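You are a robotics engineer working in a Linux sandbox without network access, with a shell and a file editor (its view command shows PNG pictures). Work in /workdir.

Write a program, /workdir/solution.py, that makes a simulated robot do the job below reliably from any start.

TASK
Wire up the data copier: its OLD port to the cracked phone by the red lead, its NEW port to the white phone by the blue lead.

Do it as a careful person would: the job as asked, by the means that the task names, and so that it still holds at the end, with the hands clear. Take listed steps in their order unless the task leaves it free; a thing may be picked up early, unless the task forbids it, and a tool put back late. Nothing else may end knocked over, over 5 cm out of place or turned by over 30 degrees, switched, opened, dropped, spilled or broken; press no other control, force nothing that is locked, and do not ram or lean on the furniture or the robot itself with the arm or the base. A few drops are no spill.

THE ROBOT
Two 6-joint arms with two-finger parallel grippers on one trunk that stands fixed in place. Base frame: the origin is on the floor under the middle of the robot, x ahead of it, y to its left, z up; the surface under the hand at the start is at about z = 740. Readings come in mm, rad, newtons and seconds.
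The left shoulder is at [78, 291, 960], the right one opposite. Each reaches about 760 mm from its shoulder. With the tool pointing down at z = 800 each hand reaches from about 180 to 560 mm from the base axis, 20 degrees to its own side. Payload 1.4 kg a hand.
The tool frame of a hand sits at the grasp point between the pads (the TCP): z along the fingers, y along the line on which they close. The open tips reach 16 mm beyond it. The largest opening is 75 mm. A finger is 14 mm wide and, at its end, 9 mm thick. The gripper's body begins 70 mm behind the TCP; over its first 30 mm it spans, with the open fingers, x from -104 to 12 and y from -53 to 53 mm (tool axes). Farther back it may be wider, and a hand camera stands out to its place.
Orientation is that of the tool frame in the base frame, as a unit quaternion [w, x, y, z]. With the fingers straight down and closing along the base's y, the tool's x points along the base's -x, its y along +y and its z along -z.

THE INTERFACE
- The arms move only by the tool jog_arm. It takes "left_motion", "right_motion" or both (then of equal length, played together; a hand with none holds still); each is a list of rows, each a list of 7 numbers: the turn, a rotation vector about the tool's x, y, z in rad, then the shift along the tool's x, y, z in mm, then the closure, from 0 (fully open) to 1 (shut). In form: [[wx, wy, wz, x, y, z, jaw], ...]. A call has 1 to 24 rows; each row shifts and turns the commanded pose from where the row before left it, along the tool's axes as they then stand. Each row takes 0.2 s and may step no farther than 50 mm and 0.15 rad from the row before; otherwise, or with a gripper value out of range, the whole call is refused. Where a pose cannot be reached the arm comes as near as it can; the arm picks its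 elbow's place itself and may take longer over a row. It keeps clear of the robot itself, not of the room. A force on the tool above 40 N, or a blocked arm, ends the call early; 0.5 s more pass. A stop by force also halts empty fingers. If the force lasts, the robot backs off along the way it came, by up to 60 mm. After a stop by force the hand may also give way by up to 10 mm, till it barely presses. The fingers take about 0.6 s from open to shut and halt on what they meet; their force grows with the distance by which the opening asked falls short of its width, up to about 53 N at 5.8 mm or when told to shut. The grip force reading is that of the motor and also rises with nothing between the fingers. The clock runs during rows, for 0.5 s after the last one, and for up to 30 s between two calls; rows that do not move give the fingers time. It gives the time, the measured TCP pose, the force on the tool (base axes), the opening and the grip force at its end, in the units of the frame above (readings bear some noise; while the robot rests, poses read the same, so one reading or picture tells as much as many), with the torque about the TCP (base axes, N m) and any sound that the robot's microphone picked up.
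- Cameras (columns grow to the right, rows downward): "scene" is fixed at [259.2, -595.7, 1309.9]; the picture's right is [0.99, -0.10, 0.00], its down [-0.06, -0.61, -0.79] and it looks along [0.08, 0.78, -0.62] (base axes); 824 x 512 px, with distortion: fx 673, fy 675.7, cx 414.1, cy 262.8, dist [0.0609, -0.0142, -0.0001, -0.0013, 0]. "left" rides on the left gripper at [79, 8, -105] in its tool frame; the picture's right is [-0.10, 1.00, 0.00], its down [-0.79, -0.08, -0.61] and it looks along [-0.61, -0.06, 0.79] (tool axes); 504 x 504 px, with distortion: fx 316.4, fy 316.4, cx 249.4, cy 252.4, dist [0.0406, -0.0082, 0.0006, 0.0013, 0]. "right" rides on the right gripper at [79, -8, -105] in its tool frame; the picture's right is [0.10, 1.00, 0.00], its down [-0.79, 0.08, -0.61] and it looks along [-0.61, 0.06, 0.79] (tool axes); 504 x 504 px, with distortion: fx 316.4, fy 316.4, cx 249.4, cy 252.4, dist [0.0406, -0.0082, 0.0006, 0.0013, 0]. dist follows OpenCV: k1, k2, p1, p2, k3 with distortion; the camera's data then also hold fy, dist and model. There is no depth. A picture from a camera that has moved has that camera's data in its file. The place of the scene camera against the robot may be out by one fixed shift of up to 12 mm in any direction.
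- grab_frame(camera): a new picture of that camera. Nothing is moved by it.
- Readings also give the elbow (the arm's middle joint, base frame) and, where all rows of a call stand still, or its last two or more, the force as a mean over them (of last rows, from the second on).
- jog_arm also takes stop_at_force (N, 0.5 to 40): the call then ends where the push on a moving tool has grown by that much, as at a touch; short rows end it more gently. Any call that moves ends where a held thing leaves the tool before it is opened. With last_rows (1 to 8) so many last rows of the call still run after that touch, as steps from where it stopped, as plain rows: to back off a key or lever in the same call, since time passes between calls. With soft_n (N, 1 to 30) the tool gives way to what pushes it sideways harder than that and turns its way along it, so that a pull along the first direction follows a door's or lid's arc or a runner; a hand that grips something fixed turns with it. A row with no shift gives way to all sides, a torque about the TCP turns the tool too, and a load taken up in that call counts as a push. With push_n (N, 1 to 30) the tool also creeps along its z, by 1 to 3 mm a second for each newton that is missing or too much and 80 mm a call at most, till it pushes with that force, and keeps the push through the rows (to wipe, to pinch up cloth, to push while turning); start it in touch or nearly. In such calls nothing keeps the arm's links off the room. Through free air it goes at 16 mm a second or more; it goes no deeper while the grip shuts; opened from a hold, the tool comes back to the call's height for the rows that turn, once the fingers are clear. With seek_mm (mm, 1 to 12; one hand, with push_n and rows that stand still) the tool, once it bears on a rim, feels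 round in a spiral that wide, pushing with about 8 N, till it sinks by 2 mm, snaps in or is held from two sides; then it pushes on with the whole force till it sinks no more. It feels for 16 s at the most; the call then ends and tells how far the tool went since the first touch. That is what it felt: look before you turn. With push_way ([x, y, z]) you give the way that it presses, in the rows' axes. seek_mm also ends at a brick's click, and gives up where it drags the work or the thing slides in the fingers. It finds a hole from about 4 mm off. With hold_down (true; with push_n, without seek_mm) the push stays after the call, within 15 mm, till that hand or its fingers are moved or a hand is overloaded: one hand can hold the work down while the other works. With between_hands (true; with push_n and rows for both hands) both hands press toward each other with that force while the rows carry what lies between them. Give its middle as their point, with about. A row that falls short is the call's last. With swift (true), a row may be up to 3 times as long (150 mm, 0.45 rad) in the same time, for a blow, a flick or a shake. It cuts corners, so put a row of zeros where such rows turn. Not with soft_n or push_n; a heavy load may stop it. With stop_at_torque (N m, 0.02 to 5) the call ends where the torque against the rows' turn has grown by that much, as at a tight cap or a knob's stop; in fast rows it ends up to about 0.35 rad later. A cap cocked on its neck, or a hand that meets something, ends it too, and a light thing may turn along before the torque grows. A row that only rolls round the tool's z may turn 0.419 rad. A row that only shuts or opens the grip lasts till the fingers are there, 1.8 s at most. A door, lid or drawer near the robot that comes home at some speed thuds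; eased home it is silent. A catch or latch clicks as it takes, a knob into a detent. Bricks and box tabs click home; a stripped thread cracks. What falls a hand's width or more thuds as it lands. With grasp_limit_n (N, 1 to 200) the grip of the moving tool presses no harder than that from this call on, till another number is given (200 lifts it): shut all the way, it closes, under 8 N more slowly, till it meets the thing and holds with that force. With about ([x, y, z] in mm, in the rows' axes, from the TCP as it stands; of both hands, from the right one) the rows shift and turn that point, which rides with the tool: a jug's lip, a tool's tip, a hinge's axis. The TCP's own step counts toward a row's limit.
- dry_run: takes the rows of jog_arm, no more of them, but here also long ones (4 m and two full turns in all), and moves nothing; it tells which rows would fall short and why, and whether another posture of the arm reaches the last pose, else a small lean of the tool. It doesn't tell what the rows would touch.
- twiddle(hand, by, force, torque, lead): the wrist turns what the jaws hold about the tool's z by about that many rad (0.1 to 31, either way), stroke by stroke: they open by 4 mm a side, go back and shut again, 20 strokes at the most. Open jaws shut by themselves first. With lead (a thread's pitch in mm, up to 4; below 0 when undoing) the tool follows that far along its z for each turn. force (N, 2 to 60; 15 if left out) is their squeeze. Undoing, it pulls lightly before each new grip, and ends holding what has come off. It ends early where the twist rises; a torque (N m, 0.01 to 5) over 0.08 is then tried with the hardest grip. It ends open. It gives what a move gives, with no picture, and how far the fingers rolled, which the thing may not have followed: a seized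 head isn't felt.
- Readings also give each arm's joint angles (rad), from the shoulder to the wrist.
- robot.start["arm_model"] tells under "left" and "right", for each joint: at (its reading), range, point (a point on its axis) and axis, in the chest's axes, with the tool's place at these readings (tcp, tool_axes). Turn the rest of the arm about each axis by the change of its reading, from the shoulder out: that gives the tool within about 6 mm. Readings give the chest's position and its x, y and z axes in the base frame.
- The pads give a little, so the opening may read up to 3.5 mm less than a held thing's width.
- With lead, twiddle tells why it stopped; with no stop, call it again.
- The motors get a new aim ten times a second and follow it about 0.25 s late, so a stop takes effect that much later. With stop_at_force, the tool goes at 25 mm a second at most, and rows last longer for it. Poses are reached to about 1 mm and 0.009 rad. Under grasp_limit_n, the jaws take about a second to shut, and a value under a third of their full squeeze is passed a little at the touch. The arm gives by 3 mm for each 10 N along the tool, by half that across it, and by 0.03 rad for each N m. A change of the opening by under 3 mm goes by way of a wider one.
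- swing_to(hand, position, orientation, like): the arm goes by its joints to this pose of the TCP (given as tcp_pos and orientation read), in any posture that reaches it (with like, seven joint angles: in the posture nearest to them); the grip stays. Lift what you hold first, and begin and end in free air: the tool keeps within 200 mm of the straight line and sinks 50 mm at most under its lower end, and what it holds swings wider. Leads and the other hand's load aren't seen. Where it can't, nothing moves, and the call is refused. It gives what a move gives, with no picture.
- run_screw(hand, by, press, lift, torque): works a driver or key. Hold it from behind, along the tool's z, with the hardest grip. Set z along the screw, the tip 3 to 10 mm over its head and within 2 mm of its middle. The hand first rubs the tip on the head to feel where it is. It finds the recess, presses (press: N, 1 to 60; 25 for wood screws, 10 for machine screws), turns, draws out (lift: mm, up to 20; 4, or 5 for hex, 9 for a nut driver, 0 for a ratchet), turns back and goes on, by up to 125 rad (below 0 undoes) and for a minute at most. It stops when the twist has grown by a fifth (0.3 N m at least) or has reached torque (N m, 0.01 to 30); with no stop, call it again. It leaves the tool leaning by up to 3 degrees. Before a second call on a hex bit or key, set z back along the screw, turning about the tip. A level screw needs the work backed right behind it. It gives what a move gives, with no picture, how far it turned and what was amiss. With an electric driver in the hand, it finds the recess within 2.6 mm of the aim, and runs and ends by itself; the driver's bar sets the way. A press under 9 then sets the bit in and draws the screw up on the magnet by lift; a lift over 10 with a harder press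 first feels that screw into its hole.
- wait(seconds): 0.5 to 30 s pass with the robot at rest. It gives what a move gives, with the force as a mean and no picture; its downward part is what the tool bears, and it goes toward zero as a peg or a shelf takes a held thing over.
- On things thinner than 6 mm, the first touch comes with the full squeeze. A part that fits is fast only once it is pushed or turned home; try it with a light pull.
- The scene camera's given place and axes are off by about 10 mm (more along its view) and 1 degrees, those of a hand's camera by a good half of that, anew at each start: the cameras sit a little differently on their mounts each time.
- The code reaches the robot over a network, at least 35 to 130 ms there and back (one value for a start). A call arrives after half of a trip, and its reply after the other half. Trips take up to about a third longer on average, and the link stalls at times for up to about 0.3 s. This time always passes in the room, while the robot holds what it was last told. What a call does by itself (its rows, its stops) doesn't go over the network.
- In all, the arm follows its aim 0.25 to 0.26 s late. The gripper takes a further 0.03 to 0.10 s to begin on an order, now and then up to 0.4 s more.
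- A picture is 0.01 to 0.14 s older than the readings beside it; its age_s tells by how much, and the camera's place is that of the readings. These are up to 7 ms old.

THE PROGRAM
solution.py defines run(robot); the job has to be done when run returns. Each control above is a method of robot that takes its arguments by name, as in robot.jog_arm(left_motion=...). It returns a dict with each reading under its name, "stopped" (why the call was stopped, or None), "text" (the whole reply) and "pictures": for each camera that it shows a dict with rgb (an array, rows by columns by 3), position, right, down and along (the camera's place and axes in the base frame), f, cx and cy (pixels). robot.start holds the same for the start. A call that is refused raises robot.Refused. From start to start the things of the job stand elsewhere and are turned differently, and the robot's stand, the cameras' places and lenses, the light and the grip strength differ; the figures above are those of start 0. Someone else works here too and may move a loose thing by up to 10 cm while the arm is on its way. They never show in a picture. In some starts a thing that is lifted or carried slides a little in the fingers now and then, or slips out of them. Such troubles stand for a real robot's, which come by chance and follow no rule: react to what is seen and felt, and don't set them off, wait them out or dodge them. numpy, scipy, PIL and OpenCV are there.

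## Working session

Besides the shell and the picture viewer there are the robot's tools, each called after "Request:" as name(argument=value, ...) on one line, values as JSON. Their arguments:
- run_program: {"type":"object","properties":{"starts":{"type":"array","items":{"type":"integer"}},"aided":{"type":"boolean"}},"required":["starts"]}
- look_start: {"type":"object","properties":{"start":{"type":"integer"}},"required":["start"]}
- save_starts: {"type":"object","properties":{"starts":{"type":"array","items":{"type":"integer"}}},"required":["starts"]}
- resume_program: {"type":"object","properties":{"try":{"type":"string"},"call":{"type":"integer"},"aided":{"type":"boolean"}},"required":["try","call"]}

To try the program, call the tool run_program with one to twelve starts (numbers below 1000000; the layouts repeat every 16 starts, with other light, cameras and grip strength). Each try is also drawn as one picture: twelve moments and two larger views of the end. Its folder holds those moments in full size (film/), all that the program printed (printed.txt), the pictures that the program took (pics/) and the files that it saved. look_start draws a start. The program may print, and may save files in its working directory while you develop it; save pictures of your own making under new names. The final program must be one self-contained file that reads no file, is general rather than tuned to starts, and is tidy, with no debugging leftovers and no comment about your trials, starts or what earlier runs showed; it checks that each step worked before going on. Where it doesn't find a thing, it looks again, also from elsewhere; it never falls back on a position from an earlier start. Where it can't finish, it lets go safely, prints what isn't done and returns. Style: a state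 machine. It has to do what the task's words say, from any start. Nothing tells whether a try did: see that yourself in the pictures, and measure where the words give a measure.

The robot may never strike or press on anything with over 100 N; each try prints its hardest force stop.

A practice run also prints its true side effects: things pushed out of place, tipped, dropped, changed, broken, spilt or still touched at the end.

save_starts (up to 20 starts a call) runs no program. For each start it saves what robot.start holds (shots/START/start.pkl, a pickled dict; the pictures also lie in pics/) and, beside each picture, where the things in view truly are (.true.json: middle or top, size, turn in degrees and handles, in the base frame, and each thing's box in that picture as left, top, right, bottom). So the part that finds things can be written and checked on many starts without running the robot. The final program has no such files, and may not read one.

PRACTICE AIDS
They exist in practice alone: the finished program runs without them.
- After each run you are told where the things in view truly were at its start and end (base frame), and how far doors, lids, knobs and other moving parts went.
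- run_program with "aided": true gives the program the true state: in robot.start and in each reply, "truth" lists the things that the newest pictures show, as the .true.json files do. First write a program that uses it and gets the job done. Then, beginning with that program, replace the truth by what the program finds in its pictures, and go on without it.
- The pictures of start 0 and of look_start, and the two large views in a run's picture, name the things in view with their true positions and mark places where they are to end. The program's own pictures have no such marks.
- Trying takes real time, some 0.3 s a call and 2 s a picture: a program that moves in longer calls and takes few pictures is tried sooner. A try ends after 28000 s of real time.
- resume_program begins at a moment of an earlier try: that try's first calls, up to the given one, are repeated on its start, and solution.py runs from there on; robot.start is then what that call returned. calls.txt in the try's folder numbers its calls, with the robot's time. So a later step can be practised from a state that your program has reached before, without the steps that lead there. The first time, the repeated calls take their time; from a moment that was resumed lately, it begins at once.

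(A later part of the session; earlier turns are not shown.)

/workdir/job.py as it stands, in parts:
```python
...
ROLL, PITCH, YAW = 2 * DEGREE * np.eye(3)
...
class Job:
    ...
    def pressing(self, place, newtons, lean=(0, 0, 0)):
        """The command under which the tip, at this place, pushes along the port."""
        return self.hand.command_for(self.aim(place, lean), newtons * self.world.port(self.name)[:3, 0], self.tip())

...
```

```bash
cd /workdir && sed -n 1120,1706p solution.py | cut -c1-140 | head -330
```

```text
        if partner in unseen or not any(any(source(world, partner, faults)) for source in sources):
            tries.insert(0, (name, port_grips, True))
        tries.append((partner, useful_grips, False))
    else:
        tries = [(name, useful_grips, False), (name, brushing_grips, False), (partner, port_grips, True)]
    for end, source, towing in tries + [(name, bold_grips, False)]:
        ways = [] if end in unseen else list(islice(source(world, end, faults), 8 if towing else 1))
        grip, tow = plan_tow(world, end, ways, loose and end == partner) if towing else (next(iter(ways), None), None)
        if grip:
            return end, grip, tow
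    return name, None, None


def view_poses(world, point, distance, sides):
    """Arms and tool poses, one for each heading, that show a point on the table above the fingers."""
    ahead = yaw_of(world.poses['copier']) if 'copier' in world.poses else np.arctan2(point[1], point[0])
    for side, turn in product(sides, (0, -40, 40, -75, 75)):
        in_tool = apply(world.poses[side, 'mount'], (0, -0.3 * distance, distance))
        for tilt in (15, 28, 0, 40, -12):
            tool = leaning(point, ahead + turn * DEGREE, tilt * DEGREE) @ frame(-in_tool)
            if reachable(world, side, [tool], 75, gap=15):
                yield side, tool
                break


def route(world, side, goal, opening):
    """Joint waypoints by which the arm gets to the goal's joints, over whatever stands in the way.

    A plug is carried along a straight line, so that its cord does not sweep the table. An empty arm
    that finds no other way folds up before it swings round.
    """
    boxes, (low, high) = obstacles(world, side), world.chains[side].limits.T
    carrying = world.held and side == world.side

    def gap(joints):
        tool = world.tool(side, joints)
        gaps = [hand_clearance(boxes, side, tool, opening), arm_clearance(world, boxes, side, joints)]
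        if carrying:
            gaps.append(clearance(boxes, np.c_[apply(tool @ world.poses[world.held], [(0, 0, 0), (6, 0, 0)]), (8, 6)]))
        return min(gaps)

    def stop_at(tool):
        return np.clip(world.joints_for(side, tool)[0], low + 0.03, high - 0.03)

    def over(joints, height, out):
        tool = world.tool(side, joints)
        return frame((out, 0, max(0, TABLE_Z + height - tool[2, 3]))) @ tool

    def margin(way):
        stops = [start] + way
        line = np.vstack([np.linspace(a, b, 12) for a, b in zip(stops, stops[1:])])
        gone = np.abs(line - start).max(1), np.abs(line - goal).max(1)
        wanted = np.minimum(10, np.minimum(gap(start) - 2 + 25 * gone[0], gap(goal) - 2 + 25 * gone[1]))
        return min(gap(joints) - least for joints, least in zip(line, wanted))

    def detours():
        choices = product((62, 90, 130, 180, 240), (0, 35, 80))
        for height, out in sorted(choices, key=lambda choice: choice[0] + 2 * choice[1]):
            first, last = over(start, height, out), over(goal, height, out)
            shares = np.linspace(0, 1, 5 if carrying else 2)
            yield [stop_at(nudge(first, share * offset(first, last))) for share in shares]
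        if not carrying:
            yield [np.r_[joints[0], REST[side][1:]] for joints in (start, goal)]

    start, tried = world.joints[side], []
    for detour in detours():
        way = [stop_at(over(start, 62, 0)), *detour, stop_at(over(goal, 62, 0)), goal]
        tried.append((margin(way), way))
        if tried[-1][0] >= 0:
            break
    best, way = max(tried, key=lambda option: option[0])
    return way if best > -8 else None


# ---- Moving an arm ---------------------------------------------------------------------------------------------------

STIFFNESS = np.array([80, 80, 80, 11, 11, 11]) * 1000.0  # of the joints, N mm for each rad


class Setback(Exception):
    """A step did not work as it should."""


class NoWay(Setback):
    """The arm cannot get to a pose without touching something."""


class Hand:
    """One arm. Its moves are given as true poses and sent as rows along straight lines of its joints."""

    def __init__(self, robot, world, side):
        self.robot, self.world, self.side, self.chain = robot, world, side, world.chains[side]
        self.command, self.lag = world.joints[side], np.zeros(6)
        self.jaw, self.heard = 0.0, ''

    @property
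    def joints(self):
        return self.world.joints[self.side]

    @property
    def width(self):
        return self.world.openings[self.side]

    def play(self, way, pace):
        """Sends the command through these joints, by pace mm a row at most; gives the reason if it was stopped."""
        poses = [self.chain.pose(self.command)]
        for first, last in zip([self.command] + way, way):
            line = [self.chain.pose(joints) for joints in np.linspace(first, last, 9)]
            steps = np.array([offset(a, b) for a, b in zip(line, line[1:])])
            shift, turn = np.linalg.norm(steps.reshape(-1, 2, 3), axis=2).max(0)
            count = int(len(steps) * max(shift / pace, turn / 0.13))
            poses += [self.chain.pose(joints) for joints in np.linspace(first, last, count + 2)[1:]]
        rows = [[*map(float, np.roll(offset(a, b), 3)), self.jaw] for a, b in zip(poses, poses[1:])]
        self.command = way[-1]
        for first in range(0, len(rows), 24):
            reply = self.robot.jog_arm(**{self.side + '_motion': rows[first:first + 24]})
            self.world.follow(self.side, reply)
            self.heard += str(reply.get('heard', ''))
            if reply['stopped']:
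                self.command, self.lag = self.joints, np.zeros(6)
                return reply['stopped']
            if 'out of reach' in reply['text']:
                self.command = self.joints + self.lag
                return 'out of reach' if first + 24 < len(rows) else None
        return None

    def set_opening(self, opening):
        self.jaw = max(0.0, float(1 - opening / 75))
        self.play([self.command] * 2, 10)

    def travel(self, goal, pace=35):
        """Goes to these joints through free air."""
        way = route(self.world, self.side, goal, max(self.width, 75 * (1 - self.jaw)))
        if way is None:
            raise NoWay('there is no clear way')
        self.lag = np.zeros(6)
        stopped = self.play(way, pace)
        if stopped:
            raise Setback('the arm was stopped on its way')
        if np.linalg.norm(offset(self.chain.pose(goal), self.chain.pose(self.joints)) * (1, 1, 1, 200, 200, 200)) > 14:
            self.command = self.joints

    def go(self, tool, pace=35):
        self.travel(self.world.joints_for(self.side, tool)[0], pace)

    def command_for(self, tool, force=(0, 0, 0), point=(0, 0, 0)):
        """The command under which the soft joints hold the tool at this pose while a point of it pushes."""
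        joints = self.world.joints_for(self.side, tool)[0]
        slopes = self.chain.jacobian(joints + self.world.joint_errors[self.side])[1]
        force = tool[:3, :3].T @ force
        low, high = self.chain.limits.T
        return np.clip(joints + self.lag + slopes.T @ np.r_[force, np.cross(point, force)] / STIFFNESS, low, high)

    def steer(self, tool, pace=8):
        """Makes a short move in free air, and learns by how much the joints trail their command."""
        stopped = self.play([self.command_for(tool)], pace)
        self.lag = np.clip(self.command - self.joints, -0.08, 0.08)
        return stopped


# ---- The job ---------------------------------------------------------------------------------------------------------

ROUNDS = 7       # times that a plug may be taken up
TOUCH = 3.0      # N with which a tip feels for its port
TUG = 3.0        # N of the light pull that tries a plug
ROLL, PITCH, YAW = 2 * DEGREE * np.eye(3)
PUSHES = ((12, PITCH), (14, YAW), (14, ROLL), (16, PITCH), (18, YAW), (18, ROLL), (20, PITCH), (23, YAW), (23, PITCH))


class Job:
    """A state machine: each state is a method that gives the next state."""

    def __init__(self, robot):
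        self.robot, self.world = robot, World(robot.start)
        self.hands = {side: Hand(robot, self.world, side) for side in SIDES}
        self.name = self.grip = self.hold = self.towing = self.origin = None
        self.rounds, self.setbacks, self.faults, self.hands_seen = dict.fromkeys(PLUGS, 0), 0, [], set()

    def run(self, state):
        while state:
            try:
                state = state()
            except Exception as setback:  # a failed check, a refused call or a fit that broke down
                print(f'{self.name or "survey"}: {setback}')
                self.setbacks += 1
                state = self.recover if self.setbacks < 10 else self.withdraw if self.setbacks == 10 else self.report

    # Looking

    @property
    def hand(self):
        return self.hands[self.world.side]

    def use(self, side):
        """Puts this arm to work, with the other one out of its way."""
        if side != self.world.side:
            self.hand.travel(REST[self.world.side])
            self.world.side = side

    def study(self, picture):
        """Learns from a picture of the hand at work where its camera and the devices are."""
        world = self.world
        if world.side not in self.hands_seen and not world.held and sight_hand(world, picture):
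            self.hands_seen.add(world.side)
        register(world, picture)
        if not self.surveyed():
            sight_devices(world, picture)
        return picture

    def surveyed(self):
        return all(name in self.world.poses for name in DEVICES)

    def look(self):
        side = self.world.side
        return self.study(Picture(self.robot.grab_frame(camera=side)['pictures'][side]))

    def go_to_view(self, side, tool):
        """Takes an open hand to this pose; tells whether there was a clear way."""
        try:
            self.use(side)
            self.hand.jaw = 0.0
            self.hand.go(tool)
        except NoWay:
            return False
        return True

    def views(self, points, distance=250, each=1):
        """Takes pictures of these points on the table, one after the other."""
        for point in points:
            sides = sorted(SIDES, key=lambda side: side != self.world.side)
            poses = view_poses(self.world, np.r_[point[:2], TABLE_Z], distance, sides)
            yield from islice((self.look() for side, tool in poses if self.go_to_view(side, tool)), each)

    def find(self, name):
        """Looks for a plug: where it was last seen, in its port, then all along the devices."""
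        world, port = self.world, self.world.port(name)
        last = world.poses.setdefault(name, laid_flat(port @ frame((-100, 0, 0)), PLUGS[name].kind))
        places = [(x, y, 0) for x in (-110, -20, -200) for y in (0, 120, -120, 240, -240)]
        for picture in self.views([last[:3, 3], *apply(port, places)]):
            if self.sight_in_port(picture, name) or name in sight_lying(world, picture, PLUGS[name].colour):
                return True
        return False

    def sight_in_port(self, picture, name):
        return sight_near(self.world, picture, name, (self.world.port(name) @ frame((-2, 0, 0)), IN_PORT, 0))

    def seen_home(self, picture, name):
        """Whether the picture shows this plug all the way in its port."""
        world = self.world
        if not self.sight_in_port(picture, name):
            return False
        depth, *_, yaw = offset(world.port(name), world.poses[name])
        return depth > -1.4 and abs(yaw) < 2.5 * DEGREE

    # Holding

    def gripping(self):
        return bool(self.world.held) and self.hand.width > PLUGS[self.name].kind.width / 2

    def check_grip(self):
        if not self.gripping():
            raise Setback('the plug is not between the fingers')

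    def watch(self, must_see=False):
        """Measures the held plug against the devices; gives the place of its tip."""
        self.check_grip()
        world = self.world
        if not sight_near(world, self.look(), self.name, (self.hold, IN_HAND, 0), (self.hold, SLID, 15)) and must_see:
            raise Setback('the plug is not seen in the fingers')
        if np.linalg.norm(offset(self.hold, world.poses[self.name]) * (1, 0, 1, 0, 30, 0)) > 2.5:
            self.hold = world.poses[self.name]
        return self.tip_place()

    def feel_face(self):
        """Like watch, with the tip on the face: the touch tells how far along the line of sight the plug sits."""
        world, place = self.world, self.watch()
        sight = self.tip() - world.poses[world.side, 'mount'][:3, 3]
        deepest = 2.0 if np.abs(place[1:]).max() > 2 else 3.0
        inward = world.port(self.name)[:3, 0] @ world.tool()[:3, :3]
        share = (np.clip(place[0], 0.7, deepest) - place[0]) / (inward @ sight)
        self.hold = world.poses[self.name] = frame(share * sight) @ world.poses[self.name]
        return self.tip_place()

    def held_grip(self):
        return Grip(self.world.side, inverse(self.world.poses[self.name]), PLUGS[self.name].kind.width + 14)

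    def tip(self):
        """The tip of the held plug in the tool frame."""
        return apply(self.world.poses[self.name], (PLUGS[self.name].kind.shell_length, 0, 0))

    def tip_place(self):
        """Where the tip is against the port's mouth: how deep, how far left and how high."""
        return apply(inverse(self.world.port(self.name)) @ self.world.tool(), self.tip())

    def at_port(self):
        place = self.tip_place()
        return place[0] > -3 and np.abs(place).max() < 15

    def aim(self, place, lean=(0, 0, 0)):
        return port_pose(self.world, self.name, self.held_grip(), place, lean)

    def pressing(self, place, newtons, lean=(0, 0, 0)):
        """The command under which the tip, at this place, pushes along the port."""
        return self.hand.command_for(self.aim(place, lean), newtons * self.world.port(self.name)[:3, 0], self.tip())

    def rock(self, place, newtons, lean):
        """Pushes while rocking the plug to and fro about its tip, then eases off."""
        way = [self.pressing(place, newtons, way * lean) for way in (0, 1, 1, -1, -1, 1, 1, -1, -1, 0)]
        self.hand.play(way + [self.pressing(place, TOUCH)], 45)

    def snapped(self):
        return self.hand.heard.rfind('snap') > self.hand.heard.rfind('pop')

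    def let_go(self):
        """Opens the fingers and lifts them off the plug."""
        world, hand = self.world, self.hand
        if world.held:
            pose, world.held = world.pose(self.name), None
            world.place(self.name, pose, LYING)
        hand.set_opening(max(hand.width, PLUGS[self.name].kind.width + 14))
        hand.steer(raised(world.tool(), 35), 12)

    def rank(self, name):
        """The red lead goes first, and of a lead the end with less room, since moving one end moves the other."""
        return PLUGS[name].colour != RED, self.world.port(name)[0, 3]

    def pending(self, name):
        return name not in self.world.seated and self.rounds[name] < ROUNDS

    def too_early(self):
```

```bash
cd /workdir && sed -n 1450,1706p solution.py
```

```text
        """Whether the other end of the lead at hand is to go in before this one."""
        partner = PLUGS[self.name].partner
        return self.pending(partner) and self.rank(partner) < self.rank(self.name)

    def go_on(self):
        """The state in which to go on with a plug that is held in free air."""
        return self.tow if self.setbacks < 3 else self.set_down

    # States

    def begin(self):
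        """Reads the start's pictures and moves the left arm aside."""
        for self.world.side in ('right', 'left'):
            self.study(Picture(self.robot.start['pictures'][self.world.side]))
        self.use('right')
        return self.survey

    def survey(self):
        """Finds the three devices, and measures from above how near they stand to the arms' plate."""
        world = self.world
        self.use('right')
        self.hand.go(OVERVIEW)
        picture = self.look()
        sight_plate(world, picture)
        if self.surveyed():
            for colour in (RED, BLUE):
                sight_lying(world, picture, colour)
            return self.make_room
        scene = Picture(self.robot.start['pictures']['scene'])
        hints = [pose[:3, 3] for pose in copier_guesses(scene, scene.told)]
        for _ in self.views(hints + list(product((420, 560), (0, -200, 200))), 340, each=2):
            if self.surveyed():
                return self.survey
        print('The copier and the two phones were not all found.')
        return self.withdraw

    def make_room(self):
        """Takes up the wide blue plug if it lies where the red lead, once it is in, would bar the fingers."""
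        world, name = self.world, 'wide blue plug'
        self.name = name
        if self.find(name) and not any(useful_grips(at_turn_of(world, name), name, [])):
            self.grip = next(useful_grips(world, name, []), None)
            if self.grip and self.find(PLUGS[name].partner):
                return self.grasp
        return self.choose

    def choose(self):
        """Takes the next plug."""
        for name in sorted(PLUGS, key=self.rank):
            if self.pending(name):
                self.name, self.grip, self.setbacks = name, None, 0
                self.rounds[name] += 1
                return self.locate
        return self.inspect

    def locate(self):
        """Finds the lead's loose plugs and a grip. One that is out of reach is to be drawn out by the other."""
        world, ends = self.world, (PLUGS[self.name].partner, self.name)
        unseen = [end for end in ends if end not in world.seated and not self.find(end)]
        self.name, self.grip, self.towing = plan_take(world, self.name, unseen, self.faults)
        world.seated.discard(self.name)
        if not self.grip:
            raise Setback('neither end of the lead can be taken')
        if self.grip.side != world.side:
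            self.use(self.grip.side)
            self.find(self.name)
        return self.grasp

    def grasp(self):
        """Comes down on the plug, looking again at each step, and takes it."""
        world, name, kind = self.world, self.name, PLUGS[self.name].kind
        self.use(self.grip.side)
        hand, lying = self.hand, on_table(world.poses[name])
        pose, low = laid_flat(world.poses[name], kind) if lying else world.poses[name], -1.5 * lying
        hand.jaw = 1 - self.grip.opening / 75
        hand.go(raised(pose @ self.grip.tool, 55))
        for turn, height in enumerate((30, 12, low, low, 5, low, 5, low, None)):
            picture, before = self.look(), pose
            if lying:
                seen = sight_flat(world, picture, name, pose)
            else:
                seen = sight_near(world, picture, name, (pose, IN_PORT, 12))
            if not seen and name not in sight_lying(world, picture, PLUGS[name].colour):
                raise Setback('the plug is no longer where it was')
            pose = laid_flat(world.poses[name], kind) if lying else world.poses[name]
            if np.linalg.norm(offset(before, pose) * (1, 1, 0, 0, 0, 60)) > 25:
                raise Setback('the plug has been moved')
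            miss = (inverse(pose) @ world.tool() - self.grip.tool)[:3, 3] + (0.9, 0, 0)  # rather too far back
            if height is None or (np.abs(miss) < np.array([2.8, 3.5, 1.1]) * (1 + 0.2 * max(0, turn - 3))).all():
                break
            hand.steer(raised(pose @ self.grip.tool, height), 8 if height > 0 else 3)
        if (np.abs(miss) > (5, 7, 3.5)).any():
            raise Setback('the hand does not get to the plug')
        hand.set_opening(0)
        propped = world.poses[name][2, 0] < -np.sin(8 * DEGREE)
        self.hold, world.held = squared(kind, inverse(world.tool()) @ (world.poses[name] if propped else pose)), name
        self.origin = pose if lying else None
        world.place(name, self.hold, IN_HAND)
        self.check_grip()
        if not lying:
            return self.draw_out if self.towing else self.seat
        hand.steer(raised(world.tool(), 30))
        self.watch(must_see=True)
        return self.tow

    def tow(self):
        """Draws the lead's other end, if it is stranded, out to where a hand can take it."""
        tow, self.towing = self.towing, None
        if tow:
            self.hand.go(tow.goal @ self.grip.tool, 15)
            self.world.poses[PLUGS[self.name].partner] = tow.arrival
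            self.watch()
        return self.set_down if self.too_early() else self.carry

    def carry(self):
        """Brings the tip before the port in steps that shrink, so that the joints' friction is learned."""
        self.hand.heard = ''
        for place in APPROACH:
            if not can_insert(self.world, self.name, self.held_grip(), gap=-2.0, spare=0.04):
                return self.set_down
            if place == APPROACH[0]:
                self.hand.go(self.aim(place), 20)
            else:
                self.hand.steer(self.aim(place))
            self.watch()
        return self.enter

    def enter(self):
        """Slides the tip over the face, pressing lightly, till the port's mouth catches it, and rocks it in."""
        aim = np.zeros(3)
        self.hand.play([self.pressing(aim, TOUCH)], 8)
        place = self.feel_face()
        face, catches = place[0], 0
        for turn in range(18):
            near = np.abs(place[1:]).max() < 2
            caught = near and place[0] > min(face + 0.6, 2.5)
            catches += caught
            if caught and turn and (place[0] > 3.5 or self.snapped() or catches > 6):
                return self.seat
            aim[1:] = 0.6 * aim[1:] - place[1:] if caught else aim[1:] - np.clip(2 * place[1:], -3, 3)
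            if np.abs(place[1:]).max() > 10 or np.abs(aim).max() > 16:
                break
            if near or np.abs(aim).max() > 7:
                self.rock((place[0], *aim[1:]), 10 if caught else 7, (PITCH, YAW)[turn % 2])
            else:
                self.hand.play([self.pressing(aim, TOUCH)], 8)
            place = self.watch()
        raise Setback('the tip did not find the port')

    def seat(self):
        """Rocks the plug home, pushing harder each time, and once more after it has snapped in."""
        place = self.tip_place()
        for newtons, lean in PUSHES:
            last = self.snapped()
            self.rock((place[0] + 1, 0, 0), newtons, lean)
            place = self.watch()
            astray = place[0] < 3 or np.abs(place[1:]).max() > 2.5
            if self.snapped() and (last or astray):
                return self.release
            if astray:
                raise Setback('the tip has left the port')
        if not self.snapped() and place[0] < PLUGS[self.name].kind.shell_length - 0.8:
            raise Setback('the plug did not snap in')
        return self.release

    def release(self):
        """Tries the plug with a light pull, lets go of it and sees that it stays."""
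        world, depth = self.world, self.tip_place()[0]
        self.hand.heard = ''
        self.hand.play([self.pressing((depth, 0, 0), newtons) for newtons in (-TUG, -TUG, 0)], 15)
        if 'pop' in self.hand.heard or self.watch()[0] < depth - 2:
            raise Setback('the plug came out again')
        self.let_go()
        pictures = chain([self.look()], self.views([world.port(self.name)[:3, 3]], 200, 2))
        if any(self.seen_home(picture, self.name) for picture in pictures):
            world.poses[self.name] = world.port(self.name)
            world.seated.add(self.name)
        return self.choose

    def draw_out(self):
        """Draws the held plug back from its port."""
        for newtons in (0, 3, 6, 9, 12, 16):
            tugs = [self.pressing((-8, 0, 0), -newtons, way * YAW) for way in (1, -1, 1)]
            self.hand.play(tugs + [self.pressing((-8, 0, 0), 0)], 45)
            if self.watch()[0] < -3:
                self.hand.steer(self.aim(APPROACH[0]))
                return self.go_on()
        raise Setback('the plug does not come out')

    def set_down(self):
        """Lays the plug down for a better grip, or to wait for the lead's other end; failing that, where it lay."""
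        world, hand, name, grip = self.world, self.hand, self.name, self.held_grip()
        places = waiting_places(world, name) if self.too_early() else table_places(world, name)
        places = [place for place in places if can_grasp(world, name, place, grip, 2)]
        place = next(chain(handy_places(world, name, places), places), self.origin)
        if place is None:
            raise Setback('there is no place to lay the plug')
        hand.go(raised(place @ grip.tool, 20), 20)
        for height in (8, 0):
            self.watch()
            hand.steer(raised(place @ self.held_grip().tool, height), 4)
        self.let_go()
        return self.choose

    def recover(self):
        """After a setback: tries the port again, then lays the plug down; an empty hand rises and starts anew."""
        if not self.surveyed():
            return self.survey
        if self.grip and self.setbacks == 1:
            self.faults.append(self.grip)
        if self.gripping() and self.setbacks < 6:
            return self.draw_out if self.at_port() else self.go_on()
        if self.gripping() and self.setbacks < 8 and not self.at_port():
            self.hand.steer(raised(self.world.tool(), TABLE_Z + 5 - self.world.pose(self.name)[2, 3]))
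        if self.name:
            self.let_go()
        return self.choose

    def inspect(self):
        """Looks once more at each plug that was pushed home, and takes up again any that is not."""
        world, sure = self.world, set()
        for name in PLUGS:
            for picture in self.views([world.port(name)[:3, 3]] if name in world.seated - sure else [], 200, 3):
                if self.seen_home(picture, name):
                    sure.add(name)
                    break
        undone, world.seated = world.seated - sure, sure
        return self.choose if undone else self.withdraw

    def withdraw(self):
        """Takes the hands clear, back to where they began."""
        self.use('right')
        for side in ('right', 'left'):
            self.hands[side].jaw = 0.0
            self.hands[side].travel(self.world.chains[side].zero)
        return self.report

    def report(self):
        for name, plug in PLUGS.items():
            if name not in self.world.seated:
                print(f'Not done: the {name} is not in the {plug.device}.')
        if len(self.world.seated) == len(PLUGS):
            print('All four plugs are home.')


def squared(kind, hold):
    """A plug's pose in the tool frame once the fingers have centred it and turned it parallel to them."""
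    across = np.array([0, np.sign(hold[1, 1]), 0])
    along = np.cross(across, hold[:3, 2])
    along /= np.linalg.norm(along)
    shoulder = apply(hold, (-kind.grip, 0, 0)) * (1, 0, 1) + (kind.grip + kind.creep * abs(hold[1, 0])) * along
    return frame(shoulder, np.c_[along, across, np.cross(along, across)])


def run(robot):
    job = Job(robot)
    job.run(job.begin)
```

```bash
cd /workdir && python3 - <<'E'
import re
s=open('job.py').read()
a="(0.9, 0, 0)  # rather too far back"
assert a in s
s=s.replace(a,"(0.9, 0, 0)  # too far back is the safer side")
a="way = [self.pressing(place, newtons, way * lean) for way in (0, 1, 1, -1, -1, 1, 1, -1, -1, 0)]"
assert a in s
s=s.replace(a,"way = [self.pressing(place, newtons, sign * lean) for sign in (0, 1, 1, -1, -1, 1, 1, -1, -1, 0)]")
a="-newtons, way * YAW) for way in (1, -1, 1)]"
assert a in s
s=s.replace(a,"-newtons, sign * YAW) for sign in (1, -1, 1)]")
open('job.py','w').write(s)
E
cp solution.py tmp/prev_final.py && python3 final.py && diff tmp/prev_final.py solution.py; awk 'length>120' solution.py; python3 -c "import ast;ast.parse(open('solution.py').read())"; md5sum solution.py
```

```text
False 121 1706 lines
1427c1427
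<         way = [self.pressing(place, newtons, way * lean) for way in (0, 1, 1, -1, -1, 1, 1, -1, -1, 0)]
---
>         way = [self.pressing(place, newtons, sign * lean) for sign in (0, 1, 1, -1, -1, 1, 1, -1, -1, 0)]
1537c1537
<             miss = (inverse(pose) @ world.tool() - self.grip.tool)[:3, 3] + (0.9, 0, 0)  # rather too far back
---
>             miss = (inverse(pose) @ world.tool() - self.grip.tool)[:3, 3] + (0.9, 0, 0)  # too far back is the safer side
1632c1632
<             tugs = [self.pressing((-8, 0, 0), -newtons, way * YAW) for way in (1, -1, 1)]
---
>             tugs = [self.pressing((-8, 0, 0), -newtons, sign * YAW) for sign in (1, -1, 1)]
            miss = (inverse(pose) @ world.tool() - self.grip.tool)[:3, 3] + (0.9, 0, 0)  # too far back is the safer side
d7bdfdc46d9a5e50b28af5d0297e4259  solution.py
```

```bash
cd /workdir && sed -i 's/# too far back is the safer side/# better too far back/' job.py && python3 final.py && awk 'length>120' solution.py; python3 -c "import ast;ast.parse(open('solution.py').read())"; md5sum solution.py; cp solution.py old/final_a.py
```

```text
False 120 1706 lines
3c99bf8c357f48cc17aab993bd25c4be  solution.py
```

Request:
run_program(starts=[200006,320008,480002,560004,640005,720013,800015,880000], aided=false)

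```text
start 200006: the program ran to its end; ended at 428 s after 220 calls; force stops 0; side effects: none; picture: runs/034_start200006/film.png
truly, at the start (base frame, mm): red data lead middle [395.0, -7.0, 742.0]; wide red plug middle [407.0, -122.0, 744.0], turned -122.0 degrees; small red plug middle [507.0, -3.0, 744.0], turned -140.0 degrees; blue data lead middle [180.0, -188.0, 742.0]; wide blue plug middle [296.0, -177.0, 744.0], turned -136.0 degrees; small blue plug middle [200.0, -299.0, 744.0], turned -118.0 degrees; mailer left inner wall middle [93.0, -409.0, 741.0], turned to 0.0 degrees (shut 90.0, open 0.0); mailer left wall top middle [68.0, -434.0, 741.0], turned to 0.0 degrees (shut 90.0, open 0.0); mailer left outer wall middle [43.0, -459.0, 741.0], turned to -0.0 degrees (shut 90.0, open 0.0)
truly, at the end (base frame, mm): red data lead middle [382.0, -85.0, 762.0]; wide red plug middle [387.0, -200.0, 779.0], turned -135.0 degrees; small red plug middle [495.0, -92.0, 774.0], turned -135.0 degrees; blue data lead middle [226.0, -241.0, 758.0]; wide blue plug middle [341.0, -245.0, 778.0], turned -135.0 degrees; small blue plug middle [233.0, -354.0, 773.0], turned -135.0 degrees; mailer left inner wall middle [93.0, -409.0, 741.0], turned to 0.0 degrees (shut 90.0, open 0.0); mailer left wall top middle [68.0, -434.0, 741.0], turned to 0.0 degrees (shut 90.0, open 0.0); mailer left outer wall middle [43.0, -459.0, 741.0], turned to -0.0 degrees (shut 90.0, open 0.0)
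truly, parts that move: mailer left inner wall turns from 90 (shut) to 0 (open) degrees: 0 at the start, 0 to 0 on the way, 0 at the end; mailer left wall top turns from 90 (shut) to 0 (open) degrees: 0 at the start, 0 to 0 on the way, 0 at the end; mailer left outer wall turns from 90 (shut) to 0 (open) degrees: -0 at the start, -0 to -0 on the way, -0 at the end; mailer left front ear turns from 90 (shut) to 0 (open) degrees: -0 at the start, -0 to -0 on the way, -0 at the end; mailer left back ear turns from 90 (shut) to 0 (open) degrees: 0 at the start, 0 to 0 on the way, 0 at the end; mailer front wall turns from 90 (shut) to 0 (open) degrees: 0 at the start, 0 to 0 on the way, 0 at the end; mailer left lid wing turns from 90 (shut) to 0 (open) degrees: 0 at the start, 0 to 0 on the way, 0 at the end; mailer back wall turns from 90 (shut) to 0 (open) degrees: -0 at the start, -0 to -0 on the way, -0 at the end
All four plugs are home.

start 320008: the program ran to its end; ended at 492 s after 229 calls; force stops 0; side effects: none; picture: runs/034_start320008/film.png
truly, at the start (base frame, mm): red data lead middle [464.0, 76.0, 742.0]; wide red plug middle [434.0, -36.0, 744.0], turned -143.0 degrees; small red plug middle [570.0, 39.0, 744.0], turned -161.0 degrees; blue data lead middle [135.0, -154.0, 742.0]; wide blue plug middle [238.0, -101.0, 744.0], turned -115.0 degrees; small blue plug middle [194.0, -250.0, 744.0], turned -97.0 degrees
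truly, at the end (base frame, mm): red data lead middle [382.0, -14.0, 762.0]; wide red plug middle [387.0, -129.0, 779.0], turned -135.0 degrees; small red plug middle [495.0, -22.0, 774.0], turned -135.0 degrees; blue data lead middle [226.0, -170.0, 762.0]; wide blue plug middle [341.0, -175.0, 779.0], turned -135.0 degrees; small blue plug middle [234.0, -283.0, 774.0], turned -135.0 degrees; mailer left lid wing middle [154.0, -527.0, 741.0], turned to 0.0 degrees (shut 90.0, open 0.0)
truly, parts that move: mailer left inner wall turns from 90 (shut) to 0 (open) degrees: 0 at the start, 0 to 0 on the way, 0 at the end; mailer left lid wing turns from 90 (shut) to 0 (open) degrees: 0 at the start, 0 to 0 on the way, 0 at the end; mailer lid turns from 90 (shut) to 0 (open) degrees: -0 at the start, -0 to -0 on the way, -0 at the end; mailer back wall turns from 90 (shut) to 0 (open) degrees: -0 at the start, -0 to -0 on the way, -0 at the end; mailer left back ear turns from 90 (shut) to 0 (open) degrees: 0 at the start, 0 to 0 on the way, 0 at the end; mailer left wall top turns from 90 (shut) to 0 (open) degrees: 0 at the start, 0 to 0 on the way, 0 at the end; mailer tuck flap turns from 90 (shut) to 0 (open) degrees: -0 at the start, -0 to -0 on the way, -0 at the end; mailer left outer wall turns from 90 (shut) to 0 (open) degrees: -0 at the start, -0 to -0 on the way, -0 at the end
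All four plugs are home.

start 480002: the program ran to its end; ended at 459 s after 222 calls; force stops 0; side effects: none; picture: runs/034_start480002/film.png
truly, at the start (base frame, mm): red data lead middle [417.0, 81.0, 742.0]; wide red plug middle [427.0, -35.0, 744.0], turned -123.0 degrees; small red plug middle [529.0, 82.0, 744.0], turned -141.0 degrees; blue data lead middle [194.0, 8.0, 740.0]; wide blue plug middle [309.0, 16.0, 745.0], turned -137.0 degrees; small blue plug middle [211.0, -103.0, 744.0], turned -119.0 degrees
truly, at the end (base frame, mm): red data lead middle [418.0, 21.0, 762.0]; wide red plug middle [422.0, -94.0, 779.0], turned -135.0 degrees; small red plug middle [530.0, 14.0, 774.0], turned -135.0 degrees; blue data lead middle [261.0, -134.0, 763.0]; wide blue plug middle [377.0, -139.0, 779.0], turned -135.0 degrees; small blue plug middle [269.0, -248.0, 774.0], turned -135.0 degrees; mailer left inner wall middle [129.0, -303.0, 741.0], turned to 0.0 degrees (shut 90.0, open 0.0); mailer left back ear middle [133.0, -423.0, 741.0], turned to 0.0 degrees (shut 90.0, open 0.0)
truly, parts that move: mailer left inner wall turns from 90 (shut) to 0 (open) degrees: 0 at the start, 0 to 0 on the way, 0 at the end; mailer left back ear turns from 90 (shut) to 0 (open) degrees: 0 at the start, 0 to 0 on the way, 0 at the end; mailer left lid wing turns from 90 (shut) to 0 (open) degrees: 0 at the start, 0 to 0 on the way, 0 at the end; mailer tuck flap turns from 90 (shut) to 0 (open) degrees: -0 at the start, -0 to -0 on the way, -0 at the end; mailer lid turns from 90 (shut) to 0 (open) degrees: -0 at the start, -0 to -0 on the way, -0 at the end; mailer left wall top turns from 90 (shut) to 0 (open) degrees: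 0 at the start, 0 to 0 on the way, 0 at the end; mailer left outer wall turns from 90 (shut) to 0 (open) degrees: -0 at the start, -0 to -0 on the way, -0 at the end; mailer back wall turns from 90 (shut) to 0 (open) degrees: -0 at the start, -0 to -0 on the way, -0 at the end
All four plugs are home.

start 560004: the program ran to its end; ended at 472 s after 232 calls; force stops 0; side effects: none; picture: runs/034_start560004/film.png
truly, at the start (base frame, mm): red data lead middle [335.0, 49.0, 742.0]; wide red plug middle [340.0, -67.0, 744.0], turned -126.0 degrees; small red plug middle [447.0, 45.0, 744.0], turned -144.0 degrees; blue data lead middle [142.0, -157.0, 742.0]; wide blue plug middle [252.0, -119.0, 744.0], turned -123.0 degrees; small blue plug middle [187.0, -260.0, 744.0], turned -105.0 degrees; mailer left inner wall middle [129.0, -303.0, 741.0], turned to 0.0 degrees (shut 90.0, open 0.0)
truly, at the end (base frame, mm): red data lead middle [417.0, 21.0, 763.0]; wide red plug middle [422.0, -94.0, 779.0], turned -135.0 degrees; small red plug middle [531.0, 14.0, 774.0], turned -135.0 degrees; blue data lead middle [261.0, -135.0, 762.0]; wide blue plug middle [377.0, -139.0, 779.0], turned -135.0 degrees; small blue plug middle [269.0, -248.0, 774.0], turned -135.0 degrees; mailer left inner wall middle [129.0, -303.0, 741.0], turned to 0.0 degrees (shut 90.0, open 0.0); mailer left wall top middle [104.0, -328.0, 741.0], turned to 0.0 degrees (shut 90.0, open 0.0); mailer left outer wall middle [78.0, -353.0, 741.0], turned to -0.0 degrees (shut 90.0, open 0.0); mailer left back ear middle [133.0, -423.0, 741.0], turned to 0.0 degrees (shut 90.0, open 0.0); mailer left lid wing middle [189.0, -492.0, 741.0], turned to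 0.0 degrees (shut 90.0, open 0.0)
truly, parts that move: mailer left inner wall turns from 90 (shut) to 0 (open) degrees: 0 at the start, 0 to 0 on the way, 0 at the end; mailer left back ear turns from 90 (shut) to 0 (open) degrees: 0 at the start, 0 to 0 on the way, 0 at the end; mailer left lid wing turns from 90 (shut) to 0 (open) degrees: 0 at the start, 0 to 0 on the way, 0 at the end; mailer tuck flap turns from 90 (shut) to 0 (open) degrees: -0 at the start, -0 to -0 on the way, -0 at the end; mailer lid turns from 90 (shut) to 0 (open) degrees: -0 at the start, -0 to -0 on the way, -0 at the end; mailer left wall top turns from 90 (shut) to 0 (open) degrees: 0 at the start, 0 to 0 on the way, 0 at the end; mailer left outer wall turns from 90 (shut) to 0 (open) degrees: -0 at the start, -0 to -0 on the way, -0 at the end; mailer back wall turns from 90 (shut) to 0 (open) degrees: -0 at the start, -0 to -0 on the way, -0 at the end
All four plugs are home.

start 640005: the program ran to its end; ended at 393 s after 195 calls; force stops 0; side effects: none; picture: runs/034_start640005/film.png
truly, at the start (base frame, mm): red data lead middle [446.0, 129.0, 742.0]; wide red plug middle [385.0, 30.0, 744.0], turned -160.0 degrees; small red plug middle [536.0, 62.0, 744.0], turned -178.0 degrees; blue data lead middle [264.0, -54.0, 742.0]; wide blue plug middle [357.0, -122.0, 744.0], turned -178.0 degrees; small blue plug middle [204.0, -149.0, 744.0], turned -160.0 degrees; mailer left inner wall middle [129.0, -303.0, 741.0], turned to 0.0 degrees (shut 90.0, open 0.0); mailer left back ear middle [133.0, -423.0, 741.0], turned to 0.0 degrees (shut 90.0, open 0.0)
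truly, at the end (base frame, mm): red data lead middle [417.0, 21.0, 762.0]; wide red plug middle [422.0, -94.0, 779.0], turned -135.0 degrees; small red plug middle [531.0, 14.0, 774.0], turned -135.0 degrees; blue data lead middle [261.0, -135.0, 763.0]; wide blue plug middle [377.0, -139.0, 779.0], turned -135.0 degrees; small blue plug middle [269.0, -248.0, 774.0], turned -135.0 degrees; mailer left inner wall middle [129.0, -303.0, 741.0], turned to 0.0 degrees (shut 90.0, open 0.0); mailer left back ear middle [133.0, -423.0, 741.0], turned to 0.0 degrees (shut 90.0, open 0.0); mailer left lid wing middle [189.0, -492.0, 741.0], turned to 0.0 degrees (shut 90.0, open 0.0)
truly, parts that move: mailer left inner wall turns from 90 (shut) to 0 (open) degrees: 0 at the start, 0 to 0 on the way, 0 at the end; mailer left back ear turns from 90 (shut) to 0 (open) degrees: 0 at the start, 0 to 0 on the way, 0 at the end; mailer left lid wing turns from 90 (shut) to 0 (open) degrees: 0 at the start, 0 to 0 on the way, 0 at the end; mailer front wall turns from 90 (shut) to 0 (open) degrees: 0 at the start, 0 to 0 on the way, 0 at the end; mailer lid turns from 90 (shut) to 0 (open) degrees: -0 at the start, -0 to -0 on the way, -0 at the end; mailer back wall turns from 90 (shut) to 0 (open) degrees: -0 at the start, -0 to -0 on the way, -0 at the end; mailer tuck flap turns from 90 (shut) to 0 (open) degrees: -0 at the start, -0 to -0 on the way, -0 at the end; mailer right lid wing turns from 90 (shut) to 0 (open) degrees: 0 at the start, 0 to 0 on the way, 0 at the end
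All four plugs are home.

start 720013: the program ran to its end; ended at 363 s after 189 calls; force stops 0; side effects: none; picture: runs/034_start720013/film.png
truly, at the start (base frame, mm): red data lead middle [471.0, 98.0, 742.0]; wide red plug middle [462.0, -18.0, 744.0], turned -133.0 degrees; small red plug middle [582.0, 80.0, 744.0], turned -151.0 degrees; blue data lead middle [247.0, -48.0, 742.0]; wide blue plug middle [362.0, -61.0, 744.0], turned -148.0 degrees; small blue plug middle [243.0, -160.0, 744.0], turned -130.0 degrees
truly, at the end (base frame, mm): red data lead middle [417.0, 21.0, 764.0]; wide red plug middle [422.0, -94.0, 779.0], turned -135.0 degrees; small red plug middle [531.0, 14.0, 774.0], turned -135.0 degrees; blue data lead middle [262.0, -135.0, 760.0]; wide blue plug middle [377.0, -139.0, 778.0], turned -135.0 degrees; small blue plug middle [269.0, -248.0, 774.0], turned -135.0 degrees; mailer left inner wall middle [129.0, -303.0, 741.0], turned to 0.0 degrees (shut 90.0, open 0.0); mailer left back ear middle [133.0, -423.0, 741.0], turned to 0.0 degrees (shut 90.0, open 0.0); mailer left lid wing middle [189.0, -492.0, 741.0], turned to 0.0 degrees (shut 90.0, open 0.0)
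truly, parts that move: mailer left inner wall turns from 90 (shut) to 0 (open) degrees: 0 at the start, 0 to 0 on the way, 0 at the end; mailer left back ear turns from 90 (shut) to 0 (open) degrees: 0 at the start, 0 to 0 on the way, 0 at the end; mailer left lid wing turns from 90 (shut) to 0 (open) degrees: 0 at the start, 0 to 0 on the way, 0 at the end; mailer lid turns from 90 (shut) to 0 (open) degrees: -0 at the start, -0 to -0 on the way, -0 at the end; mailer tuck flap turns from 90 (shut) to 0 (open) degrees: -0 at the start, -0 to -0 on the way, -0 at the end; mailer back wall turns from 90 (shut) to 0 (open) degrees: -0 at the start, -0 to -0 on the way, -0 at the end; mailer right lid wing turns from 90 (shut) to 0 (open) degrees: 0 at the start, 0 to 0 on the way, 0 at the end; mailer right back ear turns from 90 (shut) to 0 (open) degrees: 0 at the start, 0 to 0 on the way, 0 at the end
All four plugs are home.

start 800015: the program ran to its end; ended at 507 s after 252 calls; force stops 0; side effects: none; picture: runs/034_start800015/film.png
truly, at the start (base frame, mm): red data lead middle [352.0, 43.0, 742.0]; wide red plug middle [359.0, -73.0, 744.0], turned -125.0 degrees; small red plug middle [464.0, 40.0, 744.0], turned -143.0 degrees; blue data lead middle [202.0, -135.0, 742.0]; wide blue plug middle [317.0, -118.0, 744.0], turned -133.0 degrees; small blue plug middle [227.0, -244.0, 744.0], turned -115.0 degrees; mailer left inner wall middle [129.0, -303.0, 741.0], turned to 0.0 degrees (shut 90.0, open 0.0); mailer left wall top middle [104.0, -328.0, 741.0], turned to 0.0 degrees (shut 90.0, open 0.0); mailer left outer wall middle [78.0, -353.0, 741.0], turned to -0.0 degrees (shut 90.0, open 0.0); mailer left back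 ear middle [133.0, -423.0, 741.0], turned to 0.0 degrees (shut 90.0, open 0.0); mailer left lid wing middle [189.0, -492.0, 741.0], turned to 0.0 degrees (shut 90.0, open 0.0)
truly, at the end (base frame, mm): red data lead middle [417.0, 21.0, 764.0]; wide red plug middle [422.0, -94.0, 779.0], turned -135.0 degrees; small red plug middle [531.0, 14.0, 774.0], turned -135.0 degrees; blue data lead middle [261.0, -135.0, 762.0]; wide blue plug middle [377.0, -139.0, 779.0], turned -135.0 degrees; small blue plug middle [269.0, -248.0, 774.0], turned -135.0 degrees; mailer left inner wall middle [129.0, -303.0, 741.0], turned to 0.0 degrees (shut 90.0, open 0.0); mailer left wall top middle [104.0, -328.0, 741.0], turned to 0.0 degrees (shut 90.0, open 0.0); mailer left outer wall middle [78.0, -353.0, 741.0], turned to -0.0 degrees (shut 90.0, open 0.0); mailer left back ear middle [133.0, -423.0, 741.0], turned to 0.0 degrees (shut 90.0, open 0.0); mailer left lid wing middle [189.0, -492.0, 741.0], turned to 0.0 degrees (shut 90.0, open 0.0)
truly, parts that move: mailer left inner wall turns from 90 (shut) to 0 (open) degrees: 0 at the start, 0 to 0 on the way, 0 at the end; mailer left wall top turns from 90 (shut) to 0 (open) degrees: 0 at the start, 0 to 0 on the way, 0 at the end; mailer left outer wall turns from 90 (shut) to 0 (open) degrees: -0 at the start, -0 to -0 on the way, -0 at the end; mailer left back ear turns from 90 (shut) to 0 (open) degrees: 0 at the start, 0 to 0 on the way, 0 at the end; mailer left lid wing turns from 90 (shut) to 0 (open) degrees: 0 at the start, 0 to 0 on the way, 0 at the end; mailer lid turns from 90 (shut) to 0 (open) degrees: -0 at the start, -0 to -0 on the way, -0 at the end; mailer back wall turns from 90 (shut) to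 0 (open) degrees: -0 at the start, -0 to -0 on the way, -0 at the end; mailer right back ear turns from 90 (shut) to 0 (open) degrees: 0 at the start, 0 to 0 on the way, 0 at the end
All four plugs are home.

start 880000: the program ran to its end; ended at 429 s after 209 calls; force stops 0; side effects: none; picture: runs/034_start880000/film.png
truly, at the start (base frame, mm): red data lead middle [439.0, 135.0, 742.0]; wide red plug middle [395.0, 28.0, 744.0], turned -151.0 degrees; small red plug middle [539.0, 83.0, 744.0], turned -169.0 degrees; blue data lead middle [267.0, -18.0, 742.0]; wide blue plug middle [362.0, -83.0, 744.0], turned -176.0 degrees; small blue plug middle [211.0, -116.0, 744.0], turned -158.0 degrees; mailer left inner wall middle [164.0, -267.0, 741.0], turned to 0.0 degrees (shut 90.0, open 0.0); mailer left wall top middle [139.0, -292.0, 741.0], turned to 0.0 degrees (shut 90.0, open 0.0); mailer left outer wall middle [114.0, -318.0, 741.0], turned to -0.0 degrees (shut 90.0, open 0.0); mailer left back ear middle [168.0, -387.0, 741.0], turned to 0.0 degrees (shut 90.0, open 0.0); mailer left lid wing middle [224.0, -457.0, 741.0], turned to 0.0 degrees (shut 90.0, open 0.0)
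truly, at the end (base frame, mm): red data lead middle [453.0, 56.0, 760.0]; wide red plug middle [457.0, -59.0, 779.0], turned -135.0 degrees; small red plug middle [566.0, 49.0, 773.0], turned -135.0 degrees; blue data lead middle [297.0, -99.0, 763.0]; wide blue plug middle [412.0, -104.0, 779.0], turned -135.0 degrees; small blue plug middle [304.0, -212.0, 774.0], turned -135.0 degrees; mailer left inner wall middle [164.0, -267.0, 741.0], turned to 0.0 degrees (shut 90.0, open 0.0); mailer left wall top middle [139.0, -292.0, 741.0], turned to 0.0 degrees (shut 90.0, open 0.0); mailer left outer wall middle [114.0, -318.0, 741.0], turned to -0.0 degrees (shut 90.0, open 0.0); mailer left back ear middle [168.0, -387.0, 741.0], turned to 0.0 degrees (shut 90.0, open 0.0); mailer left lid wing middle [224.0, -457.0, 741.0], turned to 0.0 degrees (shut 90.0, open 0.0)
truly, parts that move: mailer left inner wall turns from 90 (shut) to 0 (open) degrees: 0 at the start, 0 to 0 on the way, 0 at the end; mailer left wall top turns from 90 (shut) to 0 (open) degrees: 0 at the start, 0 to 0 on the way, 0 at the end; mailer left outer wall turns from 90 (shut) to 0 (open) degrees: -0 at the start, -0 to -0 on the way, -0 at the end; mailer left back ear turns from 90 (shut) to 0 (open) degrees: 0 at the start, 0 to 0 on the way, 0 at the end; mailer left lid wing turns from 90 (shut) to 0 (open) degrees: 0 at the start, 0 to 0 on the way, 0 at the end; mailer back wall turns from 90 (shut) to 0 (open) degrees: -0 at the start, -0 to -0 on the way, -0 at the end; mailer lid turns from 90 (shut) to 0 (open) degrees: -0 at the start, -0 to -0 on the way, -0 at the end; mailer tuck flap turns from 90 (shut) to 0 (open) degrees: -0 at the start, -0 to -0 on the way, -0 at the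 end
All four plugs are home.
```

View /workdir/runs/034_start200006/film.png

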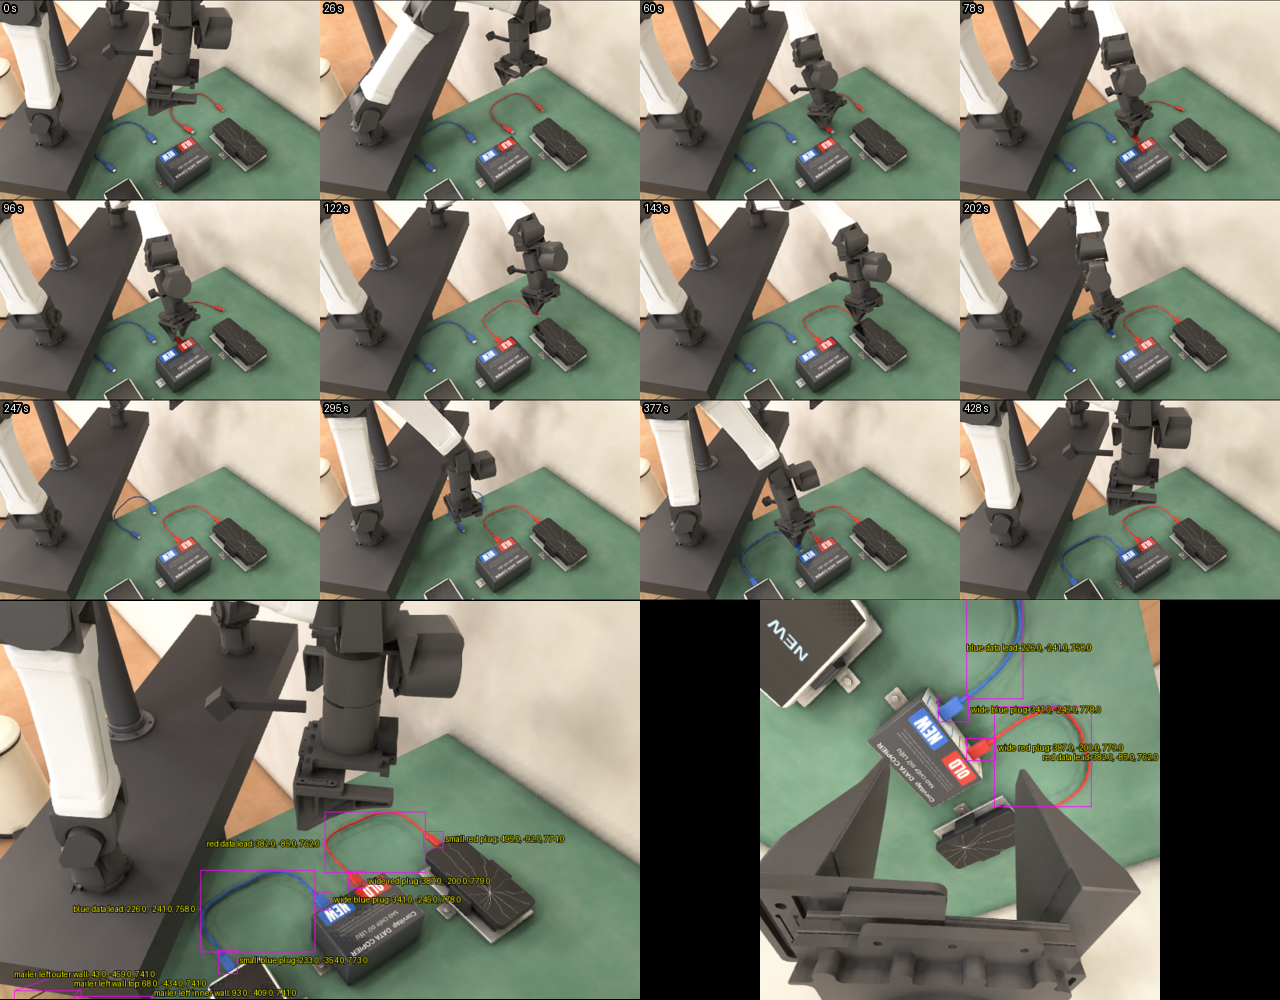

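```bash
cd /workdir; for d in runs/034_*; do echo $d; cat $d/printed.txt; grep -ci -E "thud|blocked|pop" $d/calls.txt; done; ls runs/034_start200006 runs/034_start200006/film; head -5 runs/034_start200006/calls.txt | cut -c1-250
```

```text
runs/034_start200006
All four plugs are home.
0
runs/034_start320008
All four plugs are home.
0
runs/034_start480002
All four plugs are home.
0
runs/034_start560004
All four plugs are home.
0
runs/034_start640005
All four plugs are home.
0
runs/034_start720013
All four plugs are home.
0
runs/034_start800015
All four plugs are home.
0
runs/034_start880000
All four plugs are home.
0
runs/034_start200006:
calls.txt
film
film.png
pics
printed.txt
solution.py

runs/034_start200006/film:
00_0s.png
01_26s.png
02_60s.png
03_78s.png
04_96s.png
05_122s.png
06_143s.png
07_202s.png
08_247s.png
09_295s.png
10_377s.png
11_428s.png
1 10.5 s jog_arm
2 14.2 s jog_arm
3 14.3 s grab_frame
4 19.6 s jog_arm
5 19.6 s grab_frame
```

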